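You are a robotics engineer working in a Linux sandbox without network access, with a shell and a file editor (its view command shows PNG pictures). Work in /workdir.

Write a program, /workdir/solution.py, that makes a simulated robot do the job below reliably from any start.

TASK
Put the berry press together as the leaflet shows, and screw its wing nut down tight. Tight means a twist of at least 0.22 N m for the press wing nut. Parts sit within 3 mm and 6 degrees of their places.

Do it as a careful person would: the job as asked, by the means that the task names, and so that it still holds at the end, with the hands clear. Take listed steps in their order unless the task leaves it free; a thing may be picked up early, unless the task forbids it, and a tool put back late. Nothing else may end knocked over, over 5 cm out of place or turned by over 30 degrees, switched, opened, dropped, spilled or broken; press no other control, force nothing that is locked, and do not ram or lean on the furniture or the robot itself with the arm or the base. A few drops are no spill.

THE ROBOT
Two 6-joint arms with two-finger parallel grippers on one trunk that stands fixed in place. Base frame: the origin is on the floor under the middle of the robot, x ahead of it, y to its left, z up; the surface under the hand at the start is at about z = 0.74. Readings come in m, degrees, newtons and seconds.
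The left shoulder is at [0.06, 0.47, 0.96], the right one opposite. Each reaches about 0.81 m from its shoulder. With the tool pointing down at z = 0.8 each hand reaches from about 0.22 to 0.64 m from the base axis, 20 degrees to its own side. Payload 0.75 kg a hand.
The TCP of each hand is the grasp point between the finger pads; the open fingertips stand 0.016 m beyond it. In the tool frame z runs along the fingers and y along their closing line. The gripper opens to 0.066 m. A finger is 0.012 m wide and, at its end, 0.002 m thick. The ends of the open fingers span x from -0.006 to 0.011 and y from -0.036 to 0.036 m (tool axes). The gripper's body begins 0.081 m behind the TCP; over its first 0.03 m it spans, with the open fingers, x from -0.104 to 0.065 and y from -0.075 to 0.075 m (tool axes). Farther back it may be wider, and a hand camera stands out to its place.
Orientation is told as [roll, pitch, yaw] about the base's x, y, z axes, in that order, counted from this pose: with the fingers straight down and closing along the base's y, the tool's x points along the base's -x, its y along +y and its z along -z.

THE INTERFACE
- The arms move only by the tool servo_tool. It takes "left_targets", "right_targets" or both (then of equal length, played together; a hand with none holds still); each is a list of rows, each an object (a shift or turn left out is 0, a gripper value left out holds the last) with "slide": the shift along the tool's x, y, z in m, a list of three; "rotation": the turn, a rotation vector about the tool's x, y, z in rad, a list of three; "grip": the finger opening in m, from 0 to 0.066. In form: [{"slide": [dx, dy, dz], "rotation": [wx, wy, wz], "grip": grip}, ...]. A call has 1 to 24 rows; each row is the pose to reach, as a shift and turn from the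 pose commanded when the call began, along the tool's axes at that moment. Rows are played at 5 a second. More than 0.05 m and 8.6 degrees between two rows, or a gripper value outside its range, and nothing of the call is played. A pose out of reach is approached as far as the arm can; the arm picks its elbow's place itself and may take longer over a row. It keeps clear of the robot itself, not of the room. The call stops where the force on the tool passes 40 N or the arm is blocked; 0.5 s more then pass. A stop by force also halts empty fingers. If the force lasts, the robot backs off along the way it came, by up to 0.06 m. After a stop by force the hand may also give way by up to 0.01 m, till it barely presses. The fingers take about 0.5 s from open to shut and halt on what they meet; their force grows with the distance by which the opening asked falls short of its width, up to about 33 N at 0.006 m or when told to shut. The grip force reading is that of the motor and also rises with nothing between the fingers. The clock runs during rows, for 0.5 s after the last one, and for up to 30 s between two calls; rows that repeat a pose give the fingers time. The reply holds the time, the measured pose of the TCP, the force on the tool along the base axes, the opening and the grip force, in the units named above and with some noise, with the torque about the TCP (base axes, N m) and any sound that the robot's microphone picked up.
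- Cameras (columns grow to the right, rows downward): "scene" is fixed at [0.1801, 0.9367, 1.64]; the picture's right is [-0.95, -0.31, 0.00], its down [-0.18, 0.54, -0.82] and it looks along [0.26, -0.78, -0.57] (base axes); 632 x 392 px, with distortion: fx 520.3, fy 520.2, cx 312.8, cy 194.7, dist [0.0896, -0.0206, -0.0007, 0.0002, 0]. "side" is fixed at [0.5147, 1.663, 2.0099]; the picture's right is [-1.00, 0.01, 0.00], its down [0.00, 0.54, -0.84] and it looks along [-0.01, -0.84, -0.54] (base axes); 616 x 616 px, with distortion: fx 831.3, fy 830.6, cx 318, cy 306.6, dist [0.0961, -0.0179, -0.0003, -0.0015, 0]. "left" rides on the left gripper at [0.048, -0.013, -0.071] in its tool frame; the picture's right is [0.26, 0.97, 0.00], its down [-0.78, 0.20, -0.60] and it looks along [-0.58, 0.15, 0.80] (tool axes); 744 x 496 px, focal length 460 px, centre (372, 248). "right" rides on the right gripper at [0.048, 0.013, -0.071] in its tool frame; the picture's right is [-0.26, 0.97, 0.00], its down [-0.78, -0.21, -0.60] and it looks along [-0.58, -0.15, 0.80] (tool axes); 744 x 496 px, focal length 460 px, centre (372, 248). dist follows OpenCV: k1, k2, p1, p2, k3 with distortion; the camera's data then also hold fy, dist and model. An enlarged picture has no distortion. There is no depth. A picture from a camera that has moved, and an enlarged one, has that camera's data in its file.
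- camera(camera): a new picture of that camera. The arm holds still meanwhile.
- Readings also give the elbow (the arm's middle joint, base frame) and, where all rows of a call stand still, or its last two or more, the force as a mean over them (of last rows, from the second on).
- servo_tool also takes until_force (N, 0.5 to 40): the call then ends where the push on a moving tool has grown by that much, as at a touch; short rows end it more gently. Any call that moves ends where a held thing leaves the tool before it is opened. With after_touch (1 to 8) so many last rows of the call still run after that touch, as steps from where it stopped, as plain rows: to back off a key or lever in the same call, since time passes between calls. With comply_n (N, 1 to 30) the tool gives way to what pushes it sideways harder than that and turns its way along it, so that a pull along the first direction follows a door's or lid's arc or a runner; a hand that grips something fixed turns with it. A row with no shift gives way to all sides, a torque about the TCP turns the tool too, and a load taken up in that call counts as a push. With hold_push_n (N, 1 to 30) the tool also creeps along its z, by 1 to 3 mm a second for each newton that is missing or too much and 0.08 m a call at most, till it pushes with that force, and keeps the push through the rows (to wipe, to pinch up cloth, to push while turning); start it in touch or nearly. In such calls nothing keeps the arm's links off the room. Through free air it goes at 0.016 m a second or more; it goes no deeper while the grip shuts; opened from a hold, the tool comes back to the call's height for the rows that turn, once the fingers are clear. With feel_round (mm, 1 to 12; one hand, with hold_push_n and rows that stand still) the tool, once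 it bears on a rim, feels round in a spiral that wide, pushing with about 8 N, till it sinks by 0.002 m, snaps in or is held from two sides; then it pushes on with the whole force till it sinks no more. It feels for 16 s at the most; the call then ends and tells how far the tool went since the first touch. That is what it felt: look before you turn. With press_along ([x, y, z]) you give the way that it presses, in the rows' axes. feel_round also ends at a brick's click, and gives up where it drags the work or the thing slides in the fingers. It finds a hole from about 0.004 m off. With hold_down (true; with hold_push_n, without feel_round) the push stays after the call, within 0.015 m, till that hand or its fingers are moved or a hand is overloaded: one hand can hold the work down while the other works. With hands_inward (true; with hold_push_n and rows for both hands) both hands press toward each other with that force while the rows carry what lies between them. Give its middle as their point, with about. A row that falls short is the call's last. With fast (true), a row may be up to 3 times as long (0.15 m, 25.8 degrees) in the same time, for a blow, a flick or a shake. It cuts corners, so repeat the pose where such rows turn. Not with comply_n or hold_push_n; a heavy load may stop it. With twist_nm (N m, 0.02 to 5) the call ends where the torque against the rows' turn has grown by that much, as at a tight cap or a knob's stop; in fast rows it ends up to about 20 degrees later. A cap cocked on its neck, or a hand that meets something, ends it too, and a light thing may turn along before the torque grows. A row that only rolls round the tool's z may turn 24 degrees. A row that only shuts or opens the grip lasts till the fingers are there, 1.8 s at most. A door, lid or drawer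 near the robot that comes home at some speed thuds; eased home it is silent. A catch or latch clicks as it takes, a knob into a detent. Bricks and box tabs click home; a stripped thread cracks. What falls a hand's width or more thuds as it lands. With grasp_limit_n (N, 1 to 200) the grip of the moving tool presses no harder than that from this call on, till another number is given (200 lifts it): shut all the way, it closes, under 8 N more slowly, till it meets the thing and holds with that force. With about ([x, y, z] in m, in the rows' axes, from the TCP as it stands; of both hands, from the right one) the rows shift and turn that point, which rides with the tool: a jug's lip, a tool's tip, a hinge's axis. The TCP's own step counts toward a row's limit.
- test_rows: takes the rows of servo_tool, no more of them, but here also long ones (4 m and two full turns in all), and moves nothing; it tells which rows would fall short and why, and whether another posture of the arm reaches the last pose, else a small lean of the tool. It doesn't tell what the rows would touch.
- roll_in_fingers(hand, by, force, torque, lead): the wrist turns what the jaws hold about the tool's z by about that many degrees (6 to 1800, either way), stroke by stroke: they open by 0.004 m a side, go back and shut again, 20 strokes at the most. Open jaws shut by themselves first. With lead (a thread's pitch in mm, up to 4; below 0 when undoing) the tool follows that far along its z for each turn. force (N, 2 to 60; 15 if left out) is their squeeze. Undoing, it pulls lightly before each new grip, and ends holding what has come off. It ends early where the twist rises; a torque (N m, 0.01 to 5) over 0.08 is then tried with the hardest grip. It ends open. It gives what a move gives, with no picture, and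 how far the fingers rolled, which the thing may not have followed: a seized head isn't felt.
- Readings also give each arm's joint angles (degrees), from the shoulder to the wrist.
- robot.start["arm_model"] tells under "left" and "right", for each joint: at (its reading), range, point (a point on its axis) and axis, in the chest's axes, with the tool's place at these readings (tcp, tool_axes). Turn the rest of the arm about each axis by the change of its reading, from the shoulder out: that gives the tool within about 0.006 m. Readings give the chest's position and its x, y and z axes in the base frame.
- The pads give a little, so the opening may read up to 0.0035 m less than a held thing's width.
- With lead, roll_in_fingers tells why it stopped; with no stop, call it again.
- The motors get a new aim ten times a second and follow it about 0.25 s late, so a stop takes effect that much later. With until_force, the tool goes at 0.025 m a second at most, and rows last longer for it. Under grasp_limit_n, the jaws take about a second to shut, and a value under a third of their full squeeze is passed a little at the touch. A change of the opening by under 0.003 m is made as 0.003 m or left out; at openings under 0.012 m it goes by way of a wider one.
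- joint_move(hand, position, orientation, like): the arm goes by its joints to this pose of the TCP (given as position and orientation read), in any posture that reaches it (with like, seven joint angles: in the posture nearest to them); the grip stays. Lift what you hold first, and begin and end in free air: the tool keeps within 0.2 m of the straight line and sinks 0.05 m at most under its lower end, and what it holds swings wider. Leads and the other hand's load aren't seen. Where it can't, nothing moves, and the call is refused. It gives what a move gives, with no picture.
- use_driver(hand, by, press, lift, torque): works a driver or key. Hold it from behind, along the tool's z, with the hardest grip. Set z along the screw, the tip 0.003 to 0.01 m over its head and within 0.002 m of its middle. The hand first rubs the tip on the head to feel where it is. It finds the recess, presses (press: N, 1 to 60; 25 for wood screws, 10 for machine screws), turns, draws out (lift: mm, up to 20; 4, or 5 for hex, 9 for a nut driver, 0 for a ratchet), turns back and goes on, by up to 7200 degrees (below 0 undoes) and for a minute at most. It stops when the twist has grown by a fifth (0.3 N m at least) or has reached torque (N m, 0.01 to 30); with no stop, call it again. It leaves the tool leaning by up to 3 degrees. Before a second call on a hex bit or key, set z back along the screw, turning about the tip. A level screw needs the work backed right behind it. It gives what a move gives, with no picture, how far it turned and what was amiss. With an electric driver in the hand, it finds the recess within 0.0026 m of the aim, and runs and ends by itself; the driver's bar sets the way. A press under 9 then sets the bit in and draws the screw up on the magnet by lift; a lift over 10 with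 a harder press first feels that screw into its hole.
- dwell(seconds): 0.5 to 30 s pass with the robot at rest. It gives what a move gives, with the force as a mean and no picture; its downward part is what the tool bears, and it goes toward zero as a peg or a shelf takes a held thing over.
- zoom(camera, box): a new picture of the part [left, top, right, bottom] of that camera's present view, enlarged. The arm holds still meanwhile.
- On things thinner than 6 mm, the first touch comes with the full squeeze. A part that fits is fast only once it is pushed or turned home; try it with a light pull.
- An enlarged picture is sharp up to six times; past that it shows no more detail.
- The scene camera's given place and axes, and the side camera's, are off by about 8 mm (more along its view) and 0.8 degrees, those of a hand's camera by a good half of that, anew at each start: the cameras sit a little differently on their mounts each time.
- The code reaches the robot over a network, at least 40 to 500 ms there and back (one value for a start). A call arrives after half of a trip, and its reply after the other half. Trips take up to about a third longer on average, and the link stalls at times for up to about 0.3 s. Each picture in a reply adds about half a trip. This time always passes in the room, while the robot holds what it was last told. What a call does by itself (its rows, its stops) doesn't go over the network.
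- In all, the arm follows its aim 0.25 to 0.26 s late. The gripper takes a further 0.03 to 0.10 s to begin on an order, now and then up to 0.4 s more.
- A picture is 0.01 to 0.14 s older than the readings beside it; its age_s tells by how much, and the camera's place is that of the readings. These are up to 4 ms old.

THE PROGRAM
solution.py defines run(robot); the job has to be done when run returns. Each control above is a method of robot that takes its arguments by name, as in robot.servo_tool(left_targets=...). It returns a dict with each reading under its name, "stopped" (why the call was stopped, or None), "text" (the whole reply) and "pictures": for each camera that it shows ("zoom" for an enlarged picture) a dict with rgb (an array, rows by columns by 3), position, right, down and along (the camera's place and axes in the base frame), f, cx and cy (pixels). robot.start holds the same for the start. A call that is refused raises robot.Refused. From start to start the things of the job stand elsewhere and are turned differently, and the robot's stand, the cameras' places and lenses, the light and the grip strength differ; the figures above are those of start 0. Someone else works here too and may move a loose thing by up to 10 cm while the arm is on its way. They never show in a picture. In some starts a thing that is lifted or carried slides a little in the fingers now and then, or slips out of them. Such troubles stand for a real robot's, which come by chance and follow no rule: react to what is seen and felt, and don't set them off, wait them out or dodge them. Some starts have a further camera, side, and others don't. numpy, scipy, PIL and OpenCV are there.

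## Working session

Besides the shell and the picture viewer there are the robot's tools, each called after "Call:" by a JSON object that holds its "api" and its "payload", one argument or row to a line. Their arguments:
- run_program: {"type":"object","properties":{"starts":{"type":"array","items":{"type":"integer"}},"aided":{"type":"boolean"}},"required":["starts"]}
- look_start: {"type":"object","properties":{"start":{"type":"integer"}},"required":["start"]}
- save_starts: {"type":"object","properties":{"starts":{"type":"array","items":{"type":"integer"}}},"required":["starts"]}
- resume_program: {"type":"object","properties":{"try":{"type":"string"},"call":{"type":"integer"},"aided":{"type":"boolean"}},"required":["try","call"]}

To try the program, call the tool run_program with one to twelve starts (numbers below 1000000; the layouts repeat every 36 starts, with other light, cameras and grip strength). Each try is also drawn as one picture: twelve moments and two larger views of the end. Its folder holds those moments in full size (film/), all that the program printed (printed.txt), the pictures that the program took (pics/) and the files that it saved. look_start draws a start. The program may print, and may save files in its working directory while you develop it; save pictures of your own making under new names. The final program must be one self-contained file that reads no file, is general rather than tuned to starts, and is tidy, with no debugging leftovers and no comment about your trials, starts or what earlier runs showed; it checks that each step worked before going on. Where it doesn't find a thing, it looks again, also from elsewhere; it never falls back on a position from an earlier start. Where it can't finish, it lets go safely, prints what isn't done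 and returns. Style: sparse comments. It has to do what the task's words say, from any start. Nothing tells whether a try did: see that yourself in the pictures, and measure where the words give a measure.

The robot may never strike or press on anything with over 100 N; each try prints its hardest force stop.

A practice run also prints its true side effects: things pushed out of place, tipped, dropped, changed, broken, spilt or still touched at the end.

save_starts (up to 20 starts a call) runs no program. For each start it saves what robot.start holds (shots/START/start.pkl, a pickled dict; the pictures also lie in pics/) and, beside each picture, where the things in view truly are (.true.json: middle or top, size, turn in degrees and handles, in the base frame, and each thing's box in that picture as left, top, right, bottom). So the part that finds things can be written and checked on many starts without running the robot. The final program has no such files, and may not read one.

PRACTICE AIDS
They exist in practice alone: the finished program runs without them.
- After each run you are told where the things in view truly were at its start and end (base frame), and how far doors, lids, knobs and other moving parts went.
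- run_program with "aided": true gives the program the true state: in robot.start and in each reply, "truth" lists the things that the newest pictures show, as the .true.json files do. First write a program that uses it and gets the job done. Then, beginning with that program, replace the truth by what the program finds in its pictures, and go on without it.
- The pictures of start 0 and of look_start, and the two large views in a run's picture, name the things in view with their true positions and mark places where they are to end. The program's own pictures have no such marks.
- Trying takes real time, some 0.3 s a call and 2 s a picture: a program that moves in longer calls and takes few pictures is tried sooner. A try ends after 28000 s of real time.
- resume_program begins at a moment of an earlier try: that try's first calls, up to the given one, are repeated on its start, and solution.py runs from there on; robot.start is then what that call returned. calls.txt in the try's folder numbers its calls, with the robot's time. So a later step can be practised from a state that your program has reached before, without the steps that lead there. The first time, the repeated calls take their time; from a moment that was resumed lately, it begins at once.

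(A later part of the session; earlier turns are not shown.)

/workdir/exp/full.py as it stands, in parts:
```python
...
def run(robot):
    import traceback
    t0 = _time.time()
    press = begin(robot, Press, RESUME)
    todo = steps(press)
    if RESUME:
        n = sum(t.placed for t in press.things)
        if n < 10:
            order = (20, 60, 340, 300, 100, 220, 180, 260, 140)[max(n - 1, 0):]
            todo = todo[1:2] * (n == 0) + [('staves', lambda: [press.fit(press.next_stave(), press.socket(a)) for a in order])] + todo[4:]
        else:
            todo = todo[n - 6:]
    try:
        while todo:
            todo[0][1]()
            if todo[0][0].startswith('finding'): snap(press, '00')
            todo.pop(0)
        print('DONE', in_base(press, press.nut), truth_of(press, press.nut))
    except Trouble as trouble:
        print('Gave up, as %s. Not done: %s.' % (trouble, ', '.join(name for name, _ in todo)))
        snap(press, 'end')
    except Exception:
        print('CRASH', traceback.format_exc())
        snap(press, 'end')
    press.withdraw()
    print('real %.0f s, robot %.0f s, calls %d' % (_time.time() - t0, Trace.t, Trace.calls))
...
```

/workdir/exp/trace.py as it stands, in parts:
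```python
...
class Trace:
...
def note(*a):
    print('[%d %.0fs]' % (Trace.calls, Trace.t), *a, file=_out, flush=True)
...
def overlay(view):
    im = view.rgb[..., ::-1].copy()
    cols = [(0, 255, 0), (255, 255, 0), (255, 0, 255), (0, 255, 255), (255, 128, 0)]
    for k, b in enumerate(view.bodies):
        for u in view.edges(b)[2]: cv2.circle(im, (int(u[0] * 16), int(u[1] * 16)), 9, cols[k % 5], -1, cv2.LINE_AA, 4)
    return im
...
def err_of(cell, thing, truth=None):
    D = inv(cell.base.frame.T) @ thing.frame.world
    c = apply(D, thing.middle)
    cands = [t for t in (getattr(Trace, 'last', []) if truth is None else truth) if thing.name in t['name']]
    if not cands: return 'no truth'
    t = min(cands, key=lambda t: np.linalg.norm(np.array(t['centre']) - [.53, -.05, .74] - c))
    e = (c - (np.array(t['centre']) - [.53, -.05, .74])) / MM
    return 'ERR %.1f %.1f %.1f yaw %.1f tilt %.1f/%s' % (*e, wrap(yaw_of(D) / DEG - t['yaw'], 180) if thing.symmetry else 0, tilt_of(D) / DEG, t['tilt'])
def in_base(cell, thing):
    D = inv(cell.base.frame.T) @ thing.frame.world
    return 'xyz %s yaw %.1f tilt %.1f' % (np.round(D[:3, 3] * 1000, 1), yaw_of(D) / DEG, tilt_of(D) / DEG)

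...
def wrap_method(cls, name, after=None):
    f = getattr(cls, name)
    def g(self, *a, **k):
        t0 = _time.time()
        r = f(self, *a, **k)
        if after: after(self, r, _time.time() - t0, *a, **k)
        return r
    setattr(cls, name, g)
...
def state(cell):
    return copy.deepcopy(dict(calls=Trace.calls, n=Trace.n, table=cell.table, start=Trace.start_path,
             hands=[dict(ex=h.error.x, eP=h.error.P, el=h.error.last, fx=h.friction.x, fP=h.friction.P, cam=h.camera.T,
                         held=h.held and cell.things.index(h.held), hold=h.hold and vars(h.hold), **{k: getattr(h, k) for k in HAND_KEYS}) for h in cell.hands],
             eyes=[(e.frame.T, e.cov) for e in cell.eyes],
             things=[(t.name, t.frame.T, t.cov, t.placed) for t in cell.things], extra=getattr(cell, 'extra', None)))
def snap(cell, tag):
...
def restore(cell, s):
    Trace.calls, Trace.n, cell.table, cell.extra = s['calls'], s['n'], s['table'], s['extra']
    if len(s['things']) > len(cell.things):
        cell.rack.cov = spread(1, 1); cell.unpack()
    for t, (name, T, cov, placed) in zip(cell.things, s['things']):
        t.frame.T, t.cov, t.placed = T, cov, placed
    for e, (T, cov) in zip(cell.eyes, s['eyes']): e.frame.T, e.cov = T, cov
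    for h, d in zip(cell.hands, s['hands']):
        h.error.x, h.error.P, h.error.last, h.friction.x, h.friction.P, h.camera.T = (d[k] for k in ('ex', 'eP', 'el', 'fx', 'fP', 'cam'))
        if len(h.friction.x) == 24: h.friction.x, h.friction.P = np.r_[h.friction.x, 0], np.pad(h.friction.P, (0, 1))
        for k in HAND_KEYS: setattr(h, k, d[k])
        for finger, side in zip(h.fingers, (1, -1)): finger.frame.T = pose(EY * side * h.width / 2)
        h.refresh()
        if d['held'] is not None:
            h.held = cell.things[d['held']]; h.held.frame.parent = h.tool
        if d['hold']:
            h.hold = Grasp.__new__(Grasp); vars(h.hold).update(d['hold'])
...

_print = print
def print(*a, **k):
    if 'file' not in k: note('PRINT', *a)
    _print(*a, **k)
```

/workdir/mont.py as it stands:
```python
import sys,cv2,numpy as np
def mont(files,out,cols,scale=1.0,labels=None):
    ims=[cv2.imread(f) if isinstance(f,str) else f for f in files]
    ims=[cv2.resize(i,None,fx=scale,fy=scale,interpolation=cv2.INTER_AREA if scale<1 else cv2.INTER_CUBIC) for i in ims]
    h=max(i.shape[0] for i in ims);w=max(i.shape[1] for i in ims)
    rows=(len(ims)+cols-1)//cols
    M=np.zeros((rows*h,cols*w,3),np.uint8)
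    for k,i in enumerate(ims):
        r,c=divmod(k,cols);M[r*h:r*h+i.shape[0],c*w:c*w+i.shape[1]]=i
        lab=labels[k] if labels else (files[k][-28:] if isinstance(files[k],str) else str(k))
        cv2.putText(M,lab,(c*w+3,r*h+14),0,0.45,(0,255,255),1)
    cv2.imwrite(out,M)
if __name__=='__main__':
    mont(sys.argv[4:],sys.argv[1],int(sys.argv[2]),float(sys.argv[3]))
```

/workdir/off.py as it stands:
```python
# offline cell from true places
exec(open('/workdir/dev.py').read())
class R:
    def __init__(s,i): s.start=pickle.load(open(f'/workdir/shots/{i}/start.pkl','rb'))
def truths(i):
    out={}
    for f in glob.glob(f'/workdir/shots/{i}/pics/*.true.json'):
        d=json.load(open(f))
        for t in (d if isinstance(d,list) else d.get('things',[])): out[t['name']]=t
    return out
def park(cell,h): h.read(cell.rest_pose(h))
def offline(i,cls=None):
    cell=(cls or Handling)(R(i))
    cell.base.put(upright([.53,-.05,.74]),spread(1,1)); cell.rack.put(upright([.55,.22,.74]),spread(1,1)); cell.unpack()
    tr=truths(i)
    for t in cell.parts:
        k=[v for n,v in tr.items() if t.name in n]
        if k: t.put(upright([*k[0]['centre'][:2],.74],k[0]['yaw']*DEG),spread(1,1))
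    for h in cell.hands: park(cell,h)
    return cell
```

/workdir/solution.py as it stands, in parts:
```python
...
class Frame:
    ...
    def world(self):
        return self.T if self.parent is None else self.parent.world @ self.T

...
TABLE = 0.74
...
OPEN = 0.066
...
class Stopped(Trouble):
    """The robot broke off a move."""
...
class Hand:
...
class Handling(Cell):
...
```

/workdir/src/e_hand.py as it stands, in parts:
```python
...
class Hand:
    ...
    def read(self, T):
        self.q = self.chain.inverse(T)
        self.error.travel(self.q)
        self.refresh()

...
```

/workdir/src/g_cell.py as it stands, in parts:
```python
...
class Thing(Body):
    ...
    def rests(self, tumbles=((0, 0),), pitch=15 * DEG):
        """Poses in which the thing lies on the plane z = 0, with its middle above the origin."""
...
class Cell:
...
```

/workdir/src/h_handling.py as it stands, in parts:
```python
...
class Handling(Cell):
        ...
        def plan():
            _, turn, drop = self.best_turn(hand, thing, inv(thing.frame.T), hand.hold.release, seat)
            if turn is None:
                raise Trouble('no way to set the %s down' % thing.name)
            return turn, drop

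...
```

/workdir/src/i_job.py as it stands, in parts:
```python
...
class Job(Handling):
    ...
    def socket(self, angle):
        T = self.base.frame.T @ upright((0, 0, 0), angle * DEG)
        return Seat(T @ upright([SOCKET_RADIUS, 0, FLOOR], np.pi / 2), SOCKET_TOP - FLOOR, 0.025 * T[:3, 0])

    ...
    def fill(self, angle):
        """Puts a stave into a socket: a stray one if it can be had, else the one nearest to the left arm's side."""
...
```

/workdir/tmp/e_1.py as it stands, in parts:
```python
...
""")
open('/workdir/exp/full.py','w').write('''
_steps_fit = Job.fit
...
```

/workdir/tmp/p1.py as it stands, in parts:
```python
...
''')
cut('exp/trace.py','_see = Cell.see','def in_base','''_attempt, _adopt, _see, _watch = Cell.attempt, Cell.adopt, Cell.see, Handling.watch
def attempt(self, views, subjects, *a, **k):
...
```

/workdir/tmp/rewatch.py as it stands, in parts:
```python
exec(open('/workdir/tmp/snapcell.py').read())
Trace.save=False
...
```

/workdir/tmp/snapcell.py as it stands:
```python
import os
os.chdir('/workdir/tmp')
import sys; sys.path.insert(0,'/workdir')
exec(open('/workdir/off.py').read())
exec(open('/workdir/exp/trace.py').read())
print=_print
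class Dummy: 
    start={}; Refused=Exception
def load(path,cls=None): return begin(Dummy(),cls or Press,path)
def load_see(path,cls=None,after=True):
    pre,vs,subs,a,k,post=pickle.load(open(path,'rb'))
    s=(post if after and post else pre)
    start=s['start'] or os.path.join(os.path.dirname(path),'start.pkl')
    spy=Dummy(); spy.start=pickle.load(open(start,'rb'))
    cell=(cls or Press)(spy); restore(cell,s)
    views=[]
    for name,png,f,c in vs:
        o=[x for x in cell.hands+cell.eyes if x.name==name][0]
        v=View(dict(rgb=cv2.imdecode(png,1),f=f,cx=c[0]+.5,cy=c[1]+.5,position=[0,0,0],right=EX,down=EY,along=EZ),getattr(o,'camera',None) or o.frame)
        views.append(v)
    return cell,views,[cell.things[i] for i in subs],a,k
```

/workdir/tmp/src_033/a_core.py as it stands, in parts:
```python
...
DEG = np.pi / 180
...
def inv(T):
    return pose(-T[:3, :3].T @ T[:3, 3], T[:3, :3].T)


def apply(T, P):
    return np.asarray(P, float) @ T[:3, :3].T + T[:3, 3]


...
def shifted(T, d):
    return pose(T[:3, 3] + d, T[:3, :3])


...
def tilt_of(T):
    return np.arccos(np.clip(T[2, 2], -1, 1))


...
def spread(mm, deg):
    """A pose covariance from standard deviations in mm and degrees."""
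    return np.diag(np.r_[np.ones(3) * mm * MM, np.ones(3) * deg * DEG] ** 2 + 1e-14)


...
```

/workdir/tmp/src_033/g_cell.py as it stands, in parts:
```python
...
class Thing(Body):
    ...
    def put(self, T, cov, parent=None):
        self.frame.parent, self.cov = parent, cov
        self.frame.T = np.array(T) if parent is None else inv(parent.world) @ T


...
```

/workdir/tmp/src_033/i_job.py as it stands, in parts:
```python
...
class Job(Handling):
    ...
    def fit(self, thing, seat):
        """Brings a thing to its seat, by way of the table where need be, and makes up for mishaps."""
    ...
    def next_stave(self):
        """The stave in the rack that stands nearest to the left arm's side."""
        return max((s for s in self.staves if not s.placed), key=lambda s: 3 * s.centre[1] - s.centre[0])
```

```bash
cd /workdir && cat src/e_hand.py src/j_nut.py src/f_space.py
```

```text
# ---------------------------------------------------------------- a hand

OPEN = 0.066
FINGERS = {side: finger_shape(side) for side in (1, -1)}
PALM = palm_shape()


class Trouble(Exception):
    """A step did not work."""


class Stopped(Trouble):
    """The robot broke off a move."""


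class Lost(Trouble):
    """A thing is not where it was last seen."""


class OutOfReach(Trouble):
    """No hand can get hold of a thing."""


class Hand:
    def __init__(self, robot, name, listeners):
        self.robot, self.name, self.listeners = robot, name, listeners
        start = robot.start
        self.chain = Chain(start['arm_model'][name], np.array(start['chest position']))
        self.error, self.friction = ArmError(self.chain), Friction(self.chain)
        self.tool = Frame(np.eye(4))
        first = View(start['pictures'][name])
        self.given_mount, self.lens_data = inv(read_pose(start, name)) @ first.given, (first.f, first.size, first.centre)
        self.camera = Frame(self.given_mount, self.tool)
        self.fingers = [Body(FINGERS[side], Frame(np.eye(4), self.tool)) for side in (1, -1)]
        self.lens = Body(Shape(), self.tool)
        self.lens.shape.block(self.given_mount @ pose(mm(0, 0, -9)), mm(19, 19, 19))
        self.links = [Body(link_shape(length), Frame(np.eye(4))) for length in (self.chain.upper, self.chain.fore)]
        self.bodies = self.fingers + self.links + [Body(PALM, self.tool), self.lens]
        self.finger_skin = [np.r_[FINGERS[side].skin(0.012), FINGERS[side].edges[::3, :3]] for side in (1, -1)]
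        self.palm_skin = np.r_[PALM.skin(0.016), self.lens.shape.skin(0.01)]
        upper, fore = (body.shape.skin(0.05) for body in self.links)
        self.link_skin = [upper[upper[:, 2] > 0.15], fore]
        self.held, self.hold, self.aim = None, None, None
        listeners.append(self)
        self.hear(start)

    def hear(self, reply):
        self.angles = reply[self.name + '_joint angles']
        self.width = reply[self.name + '_gripper_width']
        self.squeeze = reply[self.name + '_finger_force']
        self.force = np.array(reply[self.name + '_force'])
        self.torque = np.array(reply[self.name + '_ft_torque'])
        for finger, side in zip(self.fingers, (1, -1)):
            finger.frame.T = pose(EY * side * self.width / 2)
        self.read(read_pose(reply, self.name))

    def read(self, T):
        self.q = self.chain.inverse(T)
        self.error.travel(self.q)
        self.refresh()

    def refresh(self):
        self.tool.T = self.error.true(self.q)
        for link, T in zip(self.links, self.chain.links(self.q)):
            link.frame.T = T

    def bodies_at(self, T):
        """Stand-ins for the hand's bodies with the tool at T."""
        links = zip(self.links, self.chain.links(self.error.solve(T)))
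        return ([Body(link.shape, Frame(F)) for link, F in links]
                + [Body(b.shape, Frame(T @ inv(self.tool.T) @ b.frame.world)) for b in self.bodies if b not in self.links])

    def call(self, control, **arguments):
        try:
            reply = getattr(self.robot, control)(**arguments)
        except self.robot.Refused as refusal:
            raise Trouble('the %s arm refused a move: %s' % (self.name, refusal))
        for hand in self.listeners:
            hand.hear(reply)
        return reply

    def picture(self):
        picture = self.robot.camera(camera=self.name)['pictures'][self.name]
        view = View(picture, self.camera)
        self.read(view.given @ inv(self.given_mount))
        return view

    def anchor(self):
        """A joint move on the spot, after which it is sure what the arm is aimed at."""
        q = self.q - self.friction.band(self.q)[0]
        T = self.chain.forward(q)
        like = np.array(self.angles, float)
        like[self.chain.use] = np.degrees((q - self.chain.zero) * self.chain.signs)
        angles = Rotation.from_matrix(T[:3, :3] @ DOWN).as_euler('xyz', degrees=True)
        reply = self.call('joint_move', hand=self.name, position=T[:3, 3].tolist(),
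                          orientation=angles.tolist(), like=like.tolist())
        if reply['stopped']:
            raise Stopped('the %s arm was stopped: %s' % (self.name, reply['stopped']))
        self.aim = T

    def play(self, aims, grip=None, **options):
        """Plays aim poses as rows; rows that turn are played less exactly than those that only shift."""
        rows, last = [], self.aim
        for T in aims:
            d = gap(last, T)
            n = int(max(np.linalg.norm(d[:3]) / 0.045, np.linalg.norm(d[3:]) / (8 * DEG))) + 1
            rows.extend(between(last, T, n))
            last = T
        for i in range(0, len(rows), 24):
            moves = np.round([gap(self.aim, T) for T in rows[i:i + 24]], 8)
            targets = [dict(slide=d[:3].tolist(), rotation=d[3:].tolist()) for d in moves]
            if grip is not None:
                targets[0]['grip'] = float(np.clip(grip, 0, OPEN))
            stopped = self.call('servo_tool', **{self.name + '_targets': targets}, **options)['stopped']
            if stopped:
                self.aim = self.chain.forward(self.q - self.friction.band(self.q)[0])
                raise Stopped('the %s arm was stopped: %s' % (self.name, stopped))
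            self.aim = self.aim @ step(moves[-1])

    def follow(self, path, free=True, relax=True, **options):
        """Follows joint readings, aiming ahead of each joint by its friction."""
        start, last, aims = self.q, self.q, []
        for q in path:
            sag, half = self.friction.band(q)
            way = np.clip((q - last) * len(path) / (0.3 * DEG), -1, 1)
            if not aims:
                aims.append(last - sag + 0.7 * way * half)
            aims.append(q - sag + way * half)
            last = q
        self.play(self.chain.forward(np.array(aims + aims[-1:] + [last - sag] * relax)), **options)
        if free:
            way = np.fix(way) * (way * (self.q - start) > 0.3 * DEG)
            self.friction.learn(self.q, way, self.q - aims[-1], np.linalg.norm(self.q - start), True)

    def glide(self, T, pace=0.006, **options):
        """Moves the tool straight to T, by pace metres a row."""
        d = gap(self.tool.T, T)
        n = int(max(np.linalg.norm(d[:3]), 0.15 * np.linalg.norm(d[3:])) / pace) + 1
        path = self.error.solve(between(self.tool.T, T, n))
        if self.chain.room(path).min() < min(-3 * DEG, self.chain.room(self.q) - DEG):
            raise Trouble('out of the %s arm\'s reach' % self.name)
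        self.follow(path, **options)

    def slide(self, target, point=(0, 0, 0), pace=0.004, free=True):
        """Brings a point of the tool straight to target with no turn of the aim."""
        start, origin = self.q, apply(self.tool.T, point)
        n = int(np.linalg.norm(target - origin) / pace) + 1
        q, aims = start, [self.aim]
        for i in range(n):
            T, aim = self.error.true(q), self.chain.inverse(aims[-1])
            wanted = origin + (target - origin) * (i + 1) / n - apply(T, point)
            aims.append(shifted(aims[-1], self.friction.slide(q, aim, T[:3, :3] @ point, wanted)))
            before, q = q, self.friction.rest(q, self.chain.inverse(aims[-1]))
        self.play(aims[1:] + aims[-1:])
        if free:
            moved = (self.q - start) * (np.abs(self.q - start) > 0.15 * DEG) * (n == 1)
            way = np.sign(np.where(np.abs(q - before) > 0.01 * DEG, q - before, moved))
            self.friction.learn(self.q, way, self.q - self.chain.inverse(self.aim), np.linalg.norm(self.q - start), False)

    def settle(self, target, point=(0, 0, 0), within=0.6 * MM, height=1.5 * MM, tries=6):
        for _ in range(tries):
            miss = target - apply(self.tool.T, point)
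            if np.hypot(*miss[:2]) < within and abs(miss[2]) < height:
                return
            self.slide(target - EZ * miss[2] * (abs(miss[2]) < 0.6 * height), point)

    def lower(self, target, point, pace, slack=0.0, push=12 * MM):
        """Lowers a point of the tool along the plumb line to target; tells how far above it that ended."""
        extra, bias = 0.0, np.zeros(3)
        while True:
            miss = target - apply(self.tool.T, point)
            height, aside = -miss[2], miss * [1, 1, 0]
            if height < 0.8 * MM or extra > (push if height > 2.5 * MM else 3 * MM):
                return height
            spared = aside * min(1, slack / (np.linalg.norm(aside) + 1e-9))
            bias = np.clip(0.8 * bias + 0.5 * (aside - spared), -2.5 * MM, 2.5 * MM)
            down = min(pace, height + 0.5 * MM)
            self.slide(target + bias - 0.5 * spared + EZ * (height - down - extra), point, free=False)
            gone = height - (apply(self.tool.T, point) - target)[2]
            extra = max(extra + np.clip(down - gone, -6 * MM, 2.5 * MM) * (not 0.6 * down < gone < down), 0)

    def lift(self, height):
        """Rises straight up, out of whatever guides the held thing."""
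        point = self.held.frame.T[:3, 3] if self.held else np.zeros(3)
        start = apply(self.tool.T, point)
        self.relax()
        for z in np.linspace(0, height, int(height / 0.012) + 2)[1:]:
            self.slide(start + EZ * z, point, free=False)

    def relax(self):
        """Aims at where the arm stands, so that it neither presses nor creeps."""
        self.play([self.chain.forward(self.q - self.friction.band(self.q)[0])])

    def holding(self):
        return self.held is not None and self.width > max(self.hold.width - 5 * MM, 1.5 * MM)

    def grip(self, width, rows=4):
        self.play([self.aim] * rows, width)
        return self.width


# ---------------------------------------------------------------- the wing nut

TIP, PITCH = mm(3.3, 0, 14), 1.7 * MM
WING_RADIUS, WING_HEIGHT = 24 * MM, 26 * MM
THREAD = 10 * MM  # from where the nut meets the thread down to its seat


def circling(centre, R, angles):
    """Tool poses, all turned alike, with the shut fingertips on the circle of the nut's wings."""
    return np.array([pose(centre + WING_RADIUS * heading(a) + EZ * WING_HEIGHT - R @ TIP, R) for a in angles])


class Press(Job):
    def __init__(self, robot):
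        super().__init__(robot)
        self.wing_grasps = [(grasp, ahead * DEG) for ahead in (0, 12)
                            for grasp in grasps((-23, 0, 24), 0, 5.3, 9, range(35, 56, 5))]

    def bearing(self, hand, point):
        return np.arctan2(*(point - hand.chain.shoulder)[1::-1])

    def nudge(self, hand):
        """Pushes a wing of the nut round on the table, till the wings line up with the arm."""
        nut = self.nut

        def plan(tilt, way):
            T = nut.frame.world
            towards = self.bearing(hand, T[:3, 3])
            off = way * ((way * (yaw_of(T) - towards)) % np.pi)
            angles = np.linspace(off + way * 40 * DEG, max(20 * DEG, abs(off) - 65 * DEG) * way, 14)
            arc = circling(T[:3, 3] - EZ * 2 * MM, leaning(towards, tilt), towards + angles)
            poses = np.array([shifted(arc[0], EZ * 0.035), *arc, shifted(arc[-1], EZ * 0.03)])
            return merit(*self.space(hand, [nut], 0.0, others=[]).rate(poses)) - abs(off) - 0.3 * tilt, poses

        choice = max([(t * DEG, way) for t in range(25, 66, 5) for way in (1, -1)], key=lambda c: plan(*c)[0])
        score, poses = plan(*choice)
        if score == -np.inf:
            raise Trouble('the wing nut is out of reach')
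        self.make_room(hand, poses)
        self.look_over(hand, nut, poses[0])
        self.go(hand, plan(*choice)[1][0], OPEN)
        self.check_place(hand, nut, 2, 2, 0.5)
        poses = plan(*choice)[1]
        hand.grip(0)
        hand.glide(poses[1])
        hand.follow(hand.error.solve(poses[2:-1]), free=False)
        hand.glide(poses[-1])
        nut.cov = None
        self.rest(hand)
        self.locate([nut], [nut.centre])

    def plan(self, thing, seat):
        for _ in range(4 * (thing is self.nut)):
            T = thing.frame.world
            hand = self.left if T[1, 3] > 0 else self.right
            lined_up = upright(T[:3, 3], self.bearing(hand, T[:3, 3]))
            now, best = (max(self.best_pick(hand, thing, g, P)[0] for g in thing.grasps) for P in (T, lined_up))
            if now > min(best - 0.15, -0.6):
                break
            self.nudge(hand)
        return super().plan(thing, seat)

    def sits(self, thing, seat):
        if thing is not self.nut:
            return super().sits(thing, seat)
        thing.put(seat.raised(0, yaw_of(inv(seat.T) @ thing.frame.world)), spread(1, 1))
        thing.placed = self.sight_nut(self.all_views(thing), 1.5, 5) and self.nut_gap() < THREAD + 3 * MM
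        return thing.placed

    def threaded(self, angle=0.0, press=0.0):
        """The nut's pose on the rod's axis, screwed on by an angle."""
        T = inv(self.base.frame.T) @ self.nut.frame.world
        return self.base.frame.T @ upright(EZ * (T[2, 3] - press - angle * PITCH / (2 * np.pi)), yaw_of(T) - angle)

    def nut_gap(self):
        return gap(self.base.frame.T, self.nut.frame.world)[2] - NUT_SEAT

    def sight_nut(self, views, mm, deg):
        """Measures the nut on the rod; where it does not fit as expected, tries it at all angles."""
        nut, T = self.nut, self.threaded()
        nut.put(T, spread([0.15, 0.15, mm], [0.4, 0.4, deg]))
        if self.see(views, [nut], least=0.68):
            return True
        self.scan(views, nut, spread([0.2, 0.2, 1.5], [0.5, 0.5, 3]))
        if self.see(views, [nut], least=0.55):
            return True
        nut.put(T, nut.cov)
        return False

    def best_stroke(self, way):
        """The hand, the grasp, its pose on the nut, its lead and the angle of the longest stroke."""
        angles, options = way * np.arange(0, 121, 5) * DEG, []
        poses = np.array([self.threaded(a) for a in angles])
        for hand in self.hands:
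            for grasp, ahead in self.wing_grasps:
                space = self.space(hand, [self.nut], grasp.opening, UNLOADED, [])
                for turn in (0, np.pi):
                    grip = upright((0, 0, 0), turn - way * ahead) @ grasp.T
                    Q, before = hand.error.solve(poses @ grip), hand.error.solve(poses @ backed(grip, 0.035))
                    room = np.minimum(hand.chain.room(Q), hand.chain.room(before))
                    n = np.argmin(np.r_[room > 5 * DEG, False])
                    n = n and np.argmin(np.r_[space.clearance(Q[:n]) > 2 * MM, False])
                    if n > 3:
                        score = abs(angles[n - 1]) - 2 * ahead + 0.2 * np.median(room[:n])
                        options.append((score, hand, grasp, grip, ahead, angles[n - 1]))
        if not options:
            raise Trouble('no hand can turn the wing nut')
        return max(options, key=first)[1:]

    def stroke(self, way=1):
        """Turns the nut by a wing as far as one hand can; tells how hard it held against the jaws (1: tight)."""
        nut = self.nut
        hand, grasp, grip, ahead, angle = self.best_stroke(way)
        self.make_room(hand, [backed(self.threaded(a) @ grip, back) for a in (0, angle / 2, angle) for back in (0.035, 0)])
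        self.go(hand, backed(self.threaded() @ grip, 0.035), grasp.opening)
        planned = yaw_of(nut.frame.world)
        if not self.sight_nut([hand.picture()], 0.7, 3):
            raise Lost('cannot make out the wing nut on the rod')
        if abs(wrap(yaw_of(nut.frame.world) - planned)) > 10 * DEG:
            return 0.0
        at, hand.hold = self.threaded() @ grip, copy.copy(grasp)
        hand.glide(at, relax=False)
        hand.settle(apply(at, PAD), PAD, 1.2 * MM, 1.5 * MM, 2)
        if not -3.5 * MM < hand.grip(0, 3) - grasp.width < 7 * MM:
            raise Lost('the fingers missed the wing nut')
        enough = np.interp(hand.squeeze, [20, 33], mm(10, 6))
        angles = np.linspace(0, angle, int(abs(angle) / (5 * DEG) + 1.5))[1:]
        for piece in np.array_split(angles, np.ceil(len(angles) / (3 if self.nut_gap() < 1.5 * MM else 8))):
            poses = np.array([self.threaded(a, 1.5 * MM) for a in piece]) @ grip
            hand.follow(hand.error.solve(poses), free=False, relax=False)
            pried = hand.width - grasp.width
            if pried > enough:
                break
        nut.put(self.threaded(piece[-1] + way * (ahead - np.clip(8 * pried / MM, 0, 8 + 3.3 * abs(pried) / MM) * DEG)), nut.cov)
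        self.note(hand, angle, pried)
        hand.hold.release = max(grasp.release, hand.width + 10 * MM)
        self.let_go(hand)
        if not self.sight_nut([hand.picture()], 0.7, 8):
            raise Lost('cannot make out the wing nut on the rod')
        return pried / enough if pried > 2.5 * MM else 0.0

    def screw_down(self):
        """Screws till the nut lies on the collar and its wing pries the jaws open."""
        centre = gap(self.base.frame.T, self.collar.frame.T)[:2]
        self.collar.put(self.base.frame.T @ pose([*centre, COLLAR_SEAT]), self.collar.cov)
        self.marks.append(self.collar)
        shaken, jams, held = False, 0, 0.0
        for _ in range(60):
            try:
                if shaken:
                    for hand in self.hands:
                        if hand.hold:
                            self.let_go(hand)
                        hand.anchor()
                    self.look_at_nut()
                    shaken = False
                before, held = held, self.stroke()
                if held >= 1 or (held and before):
                    self.look_at_nut()
                    if self.nut_gap() < 1.2 * MM:
                        return
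                    jams += 1
                    if jams > 3:
                        break
                    self.stroke(-1)
            except Trouble as trouble:
                print(trouble)
                shaken = True
        raise Trouble('the wing nut does not come down tight')

    def look_at_nut(self):
        for hand in self.hands:
            self.look_at(hand, self.nut.centre, (0.21, 0.27), (15, 30))
        if not self.sight_nut(self.all_views(self.nut), 1.5, 5):
            raise Lost('cannot make out the wing nut on the rod')


# ---------------------------------------------------------------- free space and paths

class Space:
    """Distances between one moving hand and everything else."""

    FAR = 0.04

    def __init__(self, hand, obstacles, table, width=None, load=None):
        self.hand, self.table = hand, table
        self.obstacles = [(body.shape, inv(body.frame.world)) for body in obstacles]
        width = hand.width if width is None else width
        fingers = [skin + EY * side * width / 2 for skin, side in zip(hand.finger_skin, (1, -1))]
        self.points = np.concatenate(fingers + [hand.palm_skin] + ([] if load is None else [load]))

    def measure(self, T, points):
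        X = points @ np.swapaxes(T[:, :3, :3], 1, 2) + T[:, None, :3, 3]
        low, high = X.min(1), X.max(1)
        least = np.minimum(low[:, 2] - self.table, self.FAR)
        middle, radius = (low + high) / 2, np.linalg.norm(high - low, axis=1) / 2
        for shape, back in self.obstacles:
            c = apply(back, middle)
            off = np.linalg.norm(c - np.clip(c, shape.low, shape.high), axis=1)
            rows = np.flatnonzero(off < radius + self.FAR)
            if len(rows):
                P = apply(back, X[rows])
                i, j = np.nonzero(((P > shape.low - self.FAR) & (P < shape.high + self.FAR)).all(2))
                if len(i):
                    np.minimum.at(least, rows[i], shape.distance(P[i, j]))
        return least

    def clearance(self, Q):
        Q = np.atleast_2d(Q)
        least = self.measure(self.hand.error.true(Q), self.points)
        for T, skin in zip(self.hand.chain.links(Q), self.hand.link_skin):
            least = np.minimum(least, self.measure(T, skin))
        return least

    def rate(self, poses):
        """The least joint room and clearance over tool poses that follow one another."""
        Q = self.hand.error.solve(poses)
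        room = self.hand.chain.room(Q).min()
        if room < 0 or (len(Q) > 1 and np.abs(np.diff(Q, axis=0)).max() > 2):
            return min(room, -1e-3), -1.0
        return room, self.clearance(Q).min()

    def length(self, a, b):
        d = np.abs(b - a)
        return np.linalg.norm(d * [0.6, 0.6, 0.45, 0.13, 0.25, 0.12], axis=-1)

    def passable(self, a, b, need):
        n = int(self.length(a, b) / 0.014) + 2
        Q = a + np.linspace(0, 1, n)[:, None] * (b - a)
        return all((self.clearance(part) > need(part)).all() for part in (Q[2::4], Q) if len(part))

    def route(self, goal):
        """Joint waypoints to goal by a lazily checked road map, or None."""
        start, error, rng = self.hand.q, self.hand.error, np.random.default_rng(0)
        ends = np.array([start, goal])
        tight = self.clearance(ends) - 1.5 * MM

        def need(Q):
            return np.minimum(margin, np.min([c + 0.12 * self.length(e, Q) for c, e in zip(tight, ends)], 0))

        for count, margin in ((50, 0.018), (120, 0.011), (250, 0.005)):
            if self.passable(start, goal, need):
                return [goal]
            poses = [shifted(T, EZ * up - T[:3, 2] * back) for T in error.true(ends)
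                     for up, back in ((0, 0.04), (0.04, 0), (0.03, 0.03), (0.02, 0.08))]
            for _ in range(count):
                share = rng.choice([0, 0, 1, 1, rng.random()])
                T = error.true(start + share * (goal - start))
                inward = unit((self.hand.chain.shoulder - T[:3, 3]) * [1, 1, 0])
                d = EZ * rng.uniform(0, 0.2) + inward * rng.uniform(0, 0.15) * rng.integers(2)
                poses.append(shifted(T, d + rng.normal(0, 0.0003 * count, 3) * rng.integers(2)))
            nodes = error.solve(poses)
            nodes = nodes[self.hand.chain.room(nodes) > 2 * DEG]
            nodes = np.r_[ends, nodes[self.clearance(nodes) > need(nodes)]] if len(nodes) else ends
            cost = self.length(nodes[:, None], nodes[None]) + 0.04
            cost[0, 1] = cost[1, 0] = np.inf
            checked = set()
            for _ in range(4 * count):
                total, before = dijkstra(cost, indices=1, return_predecessors=True)
                if np.isinf(total[0]):
                    break
                way = [0]
                while way[-1] != 1:
                    way.append(before[way[-1]])
                for i, j in zip(way, way[1:]):
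                    if (i, j) not in checked and not self.passable(nodes[i], nodes[j], need):
                        cost[i, j] = cost[j, i] = np.inf
                        break
                    checked.add((i, j))
                else:
                    return list(nodes[way[1:]])
        return None

    def travel(self, route, opening=None, pace=0.03):
        hand = self.hand
        for q in route:
            n = int(1.3 * self.length(hand.q, q) / pace) + 2
            t = np.linspace(0, 1, n + 1)[1:, None]
            eased = 0.4 * t + 0.6 * t * t * (3 - 2 * t)
            hand.follow(hand.q + eased * (q - hand.q), grip=opening)
```

```bash
cd /workdir && cat tmp/ed.py build.py ev.sh t.sh && python3 - <<'EOF'
import sys; sys.path.insert(0,'tmp')
s=open('exp/full.py').read()
s=s.replace("[press.fit(press.next_stave(), press.socket(a)) for a in order]","[press.fill(a) for a in order]")
open('exp/full.py','w').write(s)
s=open('exp/trace.py').read()
s=s.replace("extra=getattr(cell, 'extra', None)))","extra=getattr(cell, 'extra', None), homes=[t.home for t in cell.things]))")
s=s.replace("""    for e, (T, cov) in zip(cell.eyes, s['eyes']): e.frame.T, e.cov = T, cov
""","""    for t, home in zip(cell.things, s.get('homes', [])): t.home = home
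    for t in cell.staves:
        if t.placed and hasattr(cell, 'sockets'):
            p = apply(inv(cell.base.frame.T), t.centre)
            cell.sockets[t] = cell.socket(20 + 40 * round((np.arctan2(p[1], p[0]) / DEG - 20) / 40))
    for e, (T, cov) in zip(cell.eyes, s['eyes']): e.frame.T, e.cov = T, cov
""")
s=s.replace("""
_print = print
""","""
_track = Cell.track_down
def track_down(self, thing, views, place, guesses=()):
    t0, pre = _time.time(), state(self)
    Trace.n += 1
    if Trace.save:
        pickle.dump((pre, [(cv2.imencode('.png', v.rgb)[1], v.f, v.centre, v.frame.T, [(shape_key(self, b.shape), b.frame.T) for b in v.screens]) for v in views], self.things.index(thing), place, guesses, getattr(Trace, 'last', [])), open('track%03d.pkl' % Trace.n, 'wb'))
    r = _track(self, thing, views, place, guesses)
    note('TRACK#%d' % Trace.n, thing.name, r, len(views), 'views', in_base(self, thing), err_of(self, thing), '%.1fs' % (_time.time() - t0))
    if Trace.save:
        for i, v in enumerate(views): cv2.imwrite('v%03d_t%d.jpg' % (Trace.n, i), overlay(v), [1, 88])
    return r
def all_shapes(cell): return [b.shape for b in cell.things + [b for h in cell.hands for b in h.bodies]]
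def shape_key(cell, shape): return [s is shape for s in all_shapes(cell)].index(True)
Cell.track_down = track_down
def _lean(c, r, t, stave, views):
    note('LEAN', r if r is None else '%.1f' % (r / DEG), err_of(c, stave))
wrap_method(Job, 'lean', _lean)

_print = print
""")
open('exp/trace.py','w').write(s)
EOF
grep -n "SNAP" runs/033_start12/trace.txt; ls runs/033_start12 | head -30; cat tmp/res.py
```

```text
def sub(p, a, b):
    p='/workdir/'+p; s=open(p).read(); assert s.count(a)==1, (p, s.count(a), a); open(p,'w').write(s.replace(a,b))
def cut(p, a, b, new):
    p='/workdir/'+p; s=open(p).read(); i=s.index(a); j=s.index(b,i+1) if b else len(s); open(p,'w').write(s[:i]+new+s[j:])
import sys,glob
# python3 build.py [extra files...]  -> solution.py
parts=sorted(glob.glob('/workdir/src/[a-y]_*.py'))+(sys.argv[1:] or ['/workdir/src/z_run.py'])
open('/workdir/solution.py','w').write(''.join(open(p).read() for p in parts))
#!/bin/bash
# ev.sh NNN : events of all tries of a run
for r in $(ls -d runs/$1_start* | sort -V); do echo "== $r"; grep "PRINT\|FOUND\|FAILED\|TEXT" $r/trace.txt | grep -v "sight_nut FAILED\|PRINT real\|held thing left.*TEXT\|TEXT stopped" | sed 's/; believed.*//; s/; the commanded.*//' | cut -c1-${W:-170};  grep "SITS.*wing" $r/trace.txt | sed 's/.*\] yaw \([-0-9.]*\) tilt.*TRUE.*/start yaw \1/' | tr '\n' ' '; grep STROKE $r/trace.txt | tail -1 | cut -c1-70; done
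#!/bin/bash
# t.sh rundir [pattern-to-drop]
grep -v "search\|train\|survey s${2:+\\|$2}" $1/trace.txt | cut -c1-${W:-200}
20:[45 128s] SNAP 00 call 45
32:[106 241s] SNAP 01 call 106
44:[149 311s] SNAP 02 call 149
56:[189 380s] SNAP 03 call 189
77:[259 501s] SNAP 04 call 259
98:[324 610s] SNAP 05 call 324
110:[363 678s] SNAP 06 call 363
122:[405 752s] SNAP 07 call 405
146:[453 836s] SNAP end call 453
calls.txt
film
film.png
pics
printed.txt
see023.pkl
see024.pkl
see029.pkl
see030.pkl
see035.pkl
see036.pkl
see041.pkl
see042.pkl
see046.pkl
see047.pkl
see052.pkl
see053.pkl
see057.pkl
see058.pkl
see063.pkl
see064.pkl
see069.pkl
see070.pkl
see075.pkl
see076.pkl
snap_00.pkl
snap_01.pkl
snap_02.pkl
snap_03.pkl
snap_04.pkl
RESUME = '/workdir/runs/021_start0/snap_collar.pkl'
```

```bash
cd /workdir && cat dev.py | head -30; cat > tmp/smoke.py <<'EOF'
exec(open('/workdir/tmp/snapcell.py').read())
import time
Trace.save=False
cell=load('/workdir/runs/033_start12/snap_07.pkl')
for h in cell.hands: park(cell,h)
st=[s for s in cell.staves if not s.placed][0]
rng=np.random.default_rng(1)
seat=cell.socket(180)
for (x,y) in [(0.443,0.08),(0.40,0.15),(0.42,0.25),(0.36,0.0),(0.55,0.1),(0.65,0.09),(0.5,0.36),(0.40,-0.1)]:
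    out=[]
    for tumble in [(90,0),(90,90)]:
        for rest in st.rests([tumble],45*DEG):
            st.put(shifted(rest,[x,y,cell.table]),spread(1,1))
            t0=time.time()
            try:
                h,g,goal=Job.plan(cell,st,seat)
                out.append('%s%.0f%s(%.0fs)'%(h.name[0],g.tilt/DEG,'D' if goal is seat else 'S' if tilt_of(goal.T)<.1 else 'L',time.time()-t0))
            except Trouble as e: out.append('--(%.0fs)'%(time.time()-t0))
    print(x,y,' '.join(out),flush=True)
EOF
timeout 550 python3 tmp/smoke.py
```

```text
import glob,pickle,os,time,json
from mont import mont
for _f in sorted(glob.glob('/workdir/src/[a-y]_*.py')): exec(compile(open(_f).read(),_f,'exec'))
np.set_printoptions(precision=4,suppress=True,linewidth=170)
def draw(view,scale=1.0,crop=None,col=None):
    im=cv2.resize(view.rgb[...,::-1],None,fx=scale,fy=scale,interpolation=cv2.INTER_CUBIC)
    cols=[(0,255,0),(255,255,0),(255,0,255),(0,255,255),(255,128,0)]
    for k,b in enumerate(view.bodies):
        uv=view.edges(b)[2]
        for u in (uv+.5)*scale-.5: cv2.circle(im,(int(u[0]*16),int(u[1]*16)),int(10*max(1,scale*.6)),cols[k%5],-1,cv2.LINE_AA,4)
    if crop: im=im[int(crop[1]*scale):int(crop[3]*scale),int(crop[0]*scale):int(crop[2]*scale)]
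    return im
def shape_fit(make,par,names,views,free,iters=6,widths=(2.5,1.5,1,.8),sig=2.0,verbose=True):
    """make(par)->dict key->Shape ; bodies carry .key ; par in mm"""
    def setp(p):
        S=make(p)
        for v in views:
            for b in v.bodies+v.screens:
                if hasattr(b,'key'): b.shape=S[b.key]
        return S
    p0=dict(par); fit=Fit(views,free)
    for it in range(iters):
        S=setp(par); J,w,E=fit.sample(int(2*widths[0])+2)
        base=[(v,b,sl,v.edges(b)) for v,b,sl in fit.groups]
        K=np.zeros((len(J),len(names)))
        for j,n in enumerate(names):
            for h in (1e-3,-1e-3):
                q=dict(par); q[n]+=h; S2=make(q)
                if all(len(S2[k].edges)==len(S[k].edges) for k in S): break
            setp(q)
0.443 0.08 l-45S(4s) l-75S(3s) l-60S(4s) l-75S(4s) l45D(0s) l-75S(3s) l-60S(3s) r60S(1s)
0.4 0.15 l-45S(3s) l90S(3s) l90S(3s) l-50S(4s) l45D(0s) l90S(3s) l90S(3s) l65S(1s)
0.42 0.25 l-45S(3s) l50S(3s) l70S(4s) l-50S(4s) l45D(0s) l50D(0s) l65S(1s) l50D(0s)
0.36 0.0 l-45S(4s) r70S(4s) l-75S(4s) l-60S(4s) l45D(0s) l-75S(4s) l-75S(4s) l65S(1s)
0.55 0.1 --(0s) --(0s) l50S(4s) --(0s) --(0s) --(0s) l45D(0s) --(0s)
0.65 0.09 --(0s) --(0s) --(0s) --(0s) --(0s) --(0s) --(0s) --(0s)
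0.5 0.36 l-45S(4s) l-45S(4s) l70S(4s) l-60S(4s) l45D(0s) l45D(0s) l50D(0s) l45D(0s)
0.4 -0.1 r50S(4s) l60S(4s) r90S(4s) r-75S(4s) r45D(0s) l65S(1s) r90S(4s) r-75S(4s)
```

```bash
cd /workdir && cat > exp/drop.py <<'EOF'

# ---- dev: practise the recovery by letting go on purpose
DROP = {'stave': 0.3}; DROP_RANGE = (0.025, 0.22); SKIP = ()
_play, _take, _steps = Hand.play, Handling.take, steps
class Drop: rng = None; done = {}
def take(self, hand, thing, grasp, rise=0.035):
    if Drop.rng is None: Drop.rng = np.random.default_rng(int(abs(hand.robot.start['right_position'][0]) * 1e7 + abs(hand.robot.start['left_position'][1]) * 1e4))
    thing.fuse = None
    if rise and thing not in Drop.done and Drop.rng.random() < DROP.get(thing.name, 0):
        thing.fuse = Drop.rng.uniform(*DROP_RANGE)
    return _take(self, hand, thing, grasp, rise)
def play(self, aims, grip=None, **options):
    th = self.held
    if th is not None and getattr(th, 'fuse', None) is not None and grip is None:
        last = self.aim
        for k, T in enumerate(aims):
            th.fuse -= np.linalg.norm(T[:3, 3] - last[:3, 3]); last = T
            if th.fuse < 0:
                th.fuse = None; Drop.done[th] = 1
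                _play(self, list(aims[:k + 1]) + [T])
                note('PRINT FORCED DROP', th.name, 'foot', np.round((th.frame.world[:3, 3] - [0, 0, TABLE]) * 1000))
                _play(self, [self.aim] * 2, min(self.width + 0.012, OPEN))
                _play(self, [self.aim] * 4, 0)
                raise Stopped('forced drop')
    return _play(self, aims, grip, **options)
Hand.play, Handling.take = play, take
def steps(press): return [s for s in _steps(press) if not any(w in s[0] for w in SKIP)]
EOF
cat > tmp/res.py <<'EOF'
SKIP = ('plate', 'block', 'collar', 'nut'); DROP = {'stave': 0.25, 'basket hoop': 0.7}
EOF
python3 build.py exp/trace.py src/z_run.py exp/full.py exp/drop.py tmp/res.py && python3 -c "
import ast; ast.parse(open('solution.py').read())"
```

```text
(no output)
```

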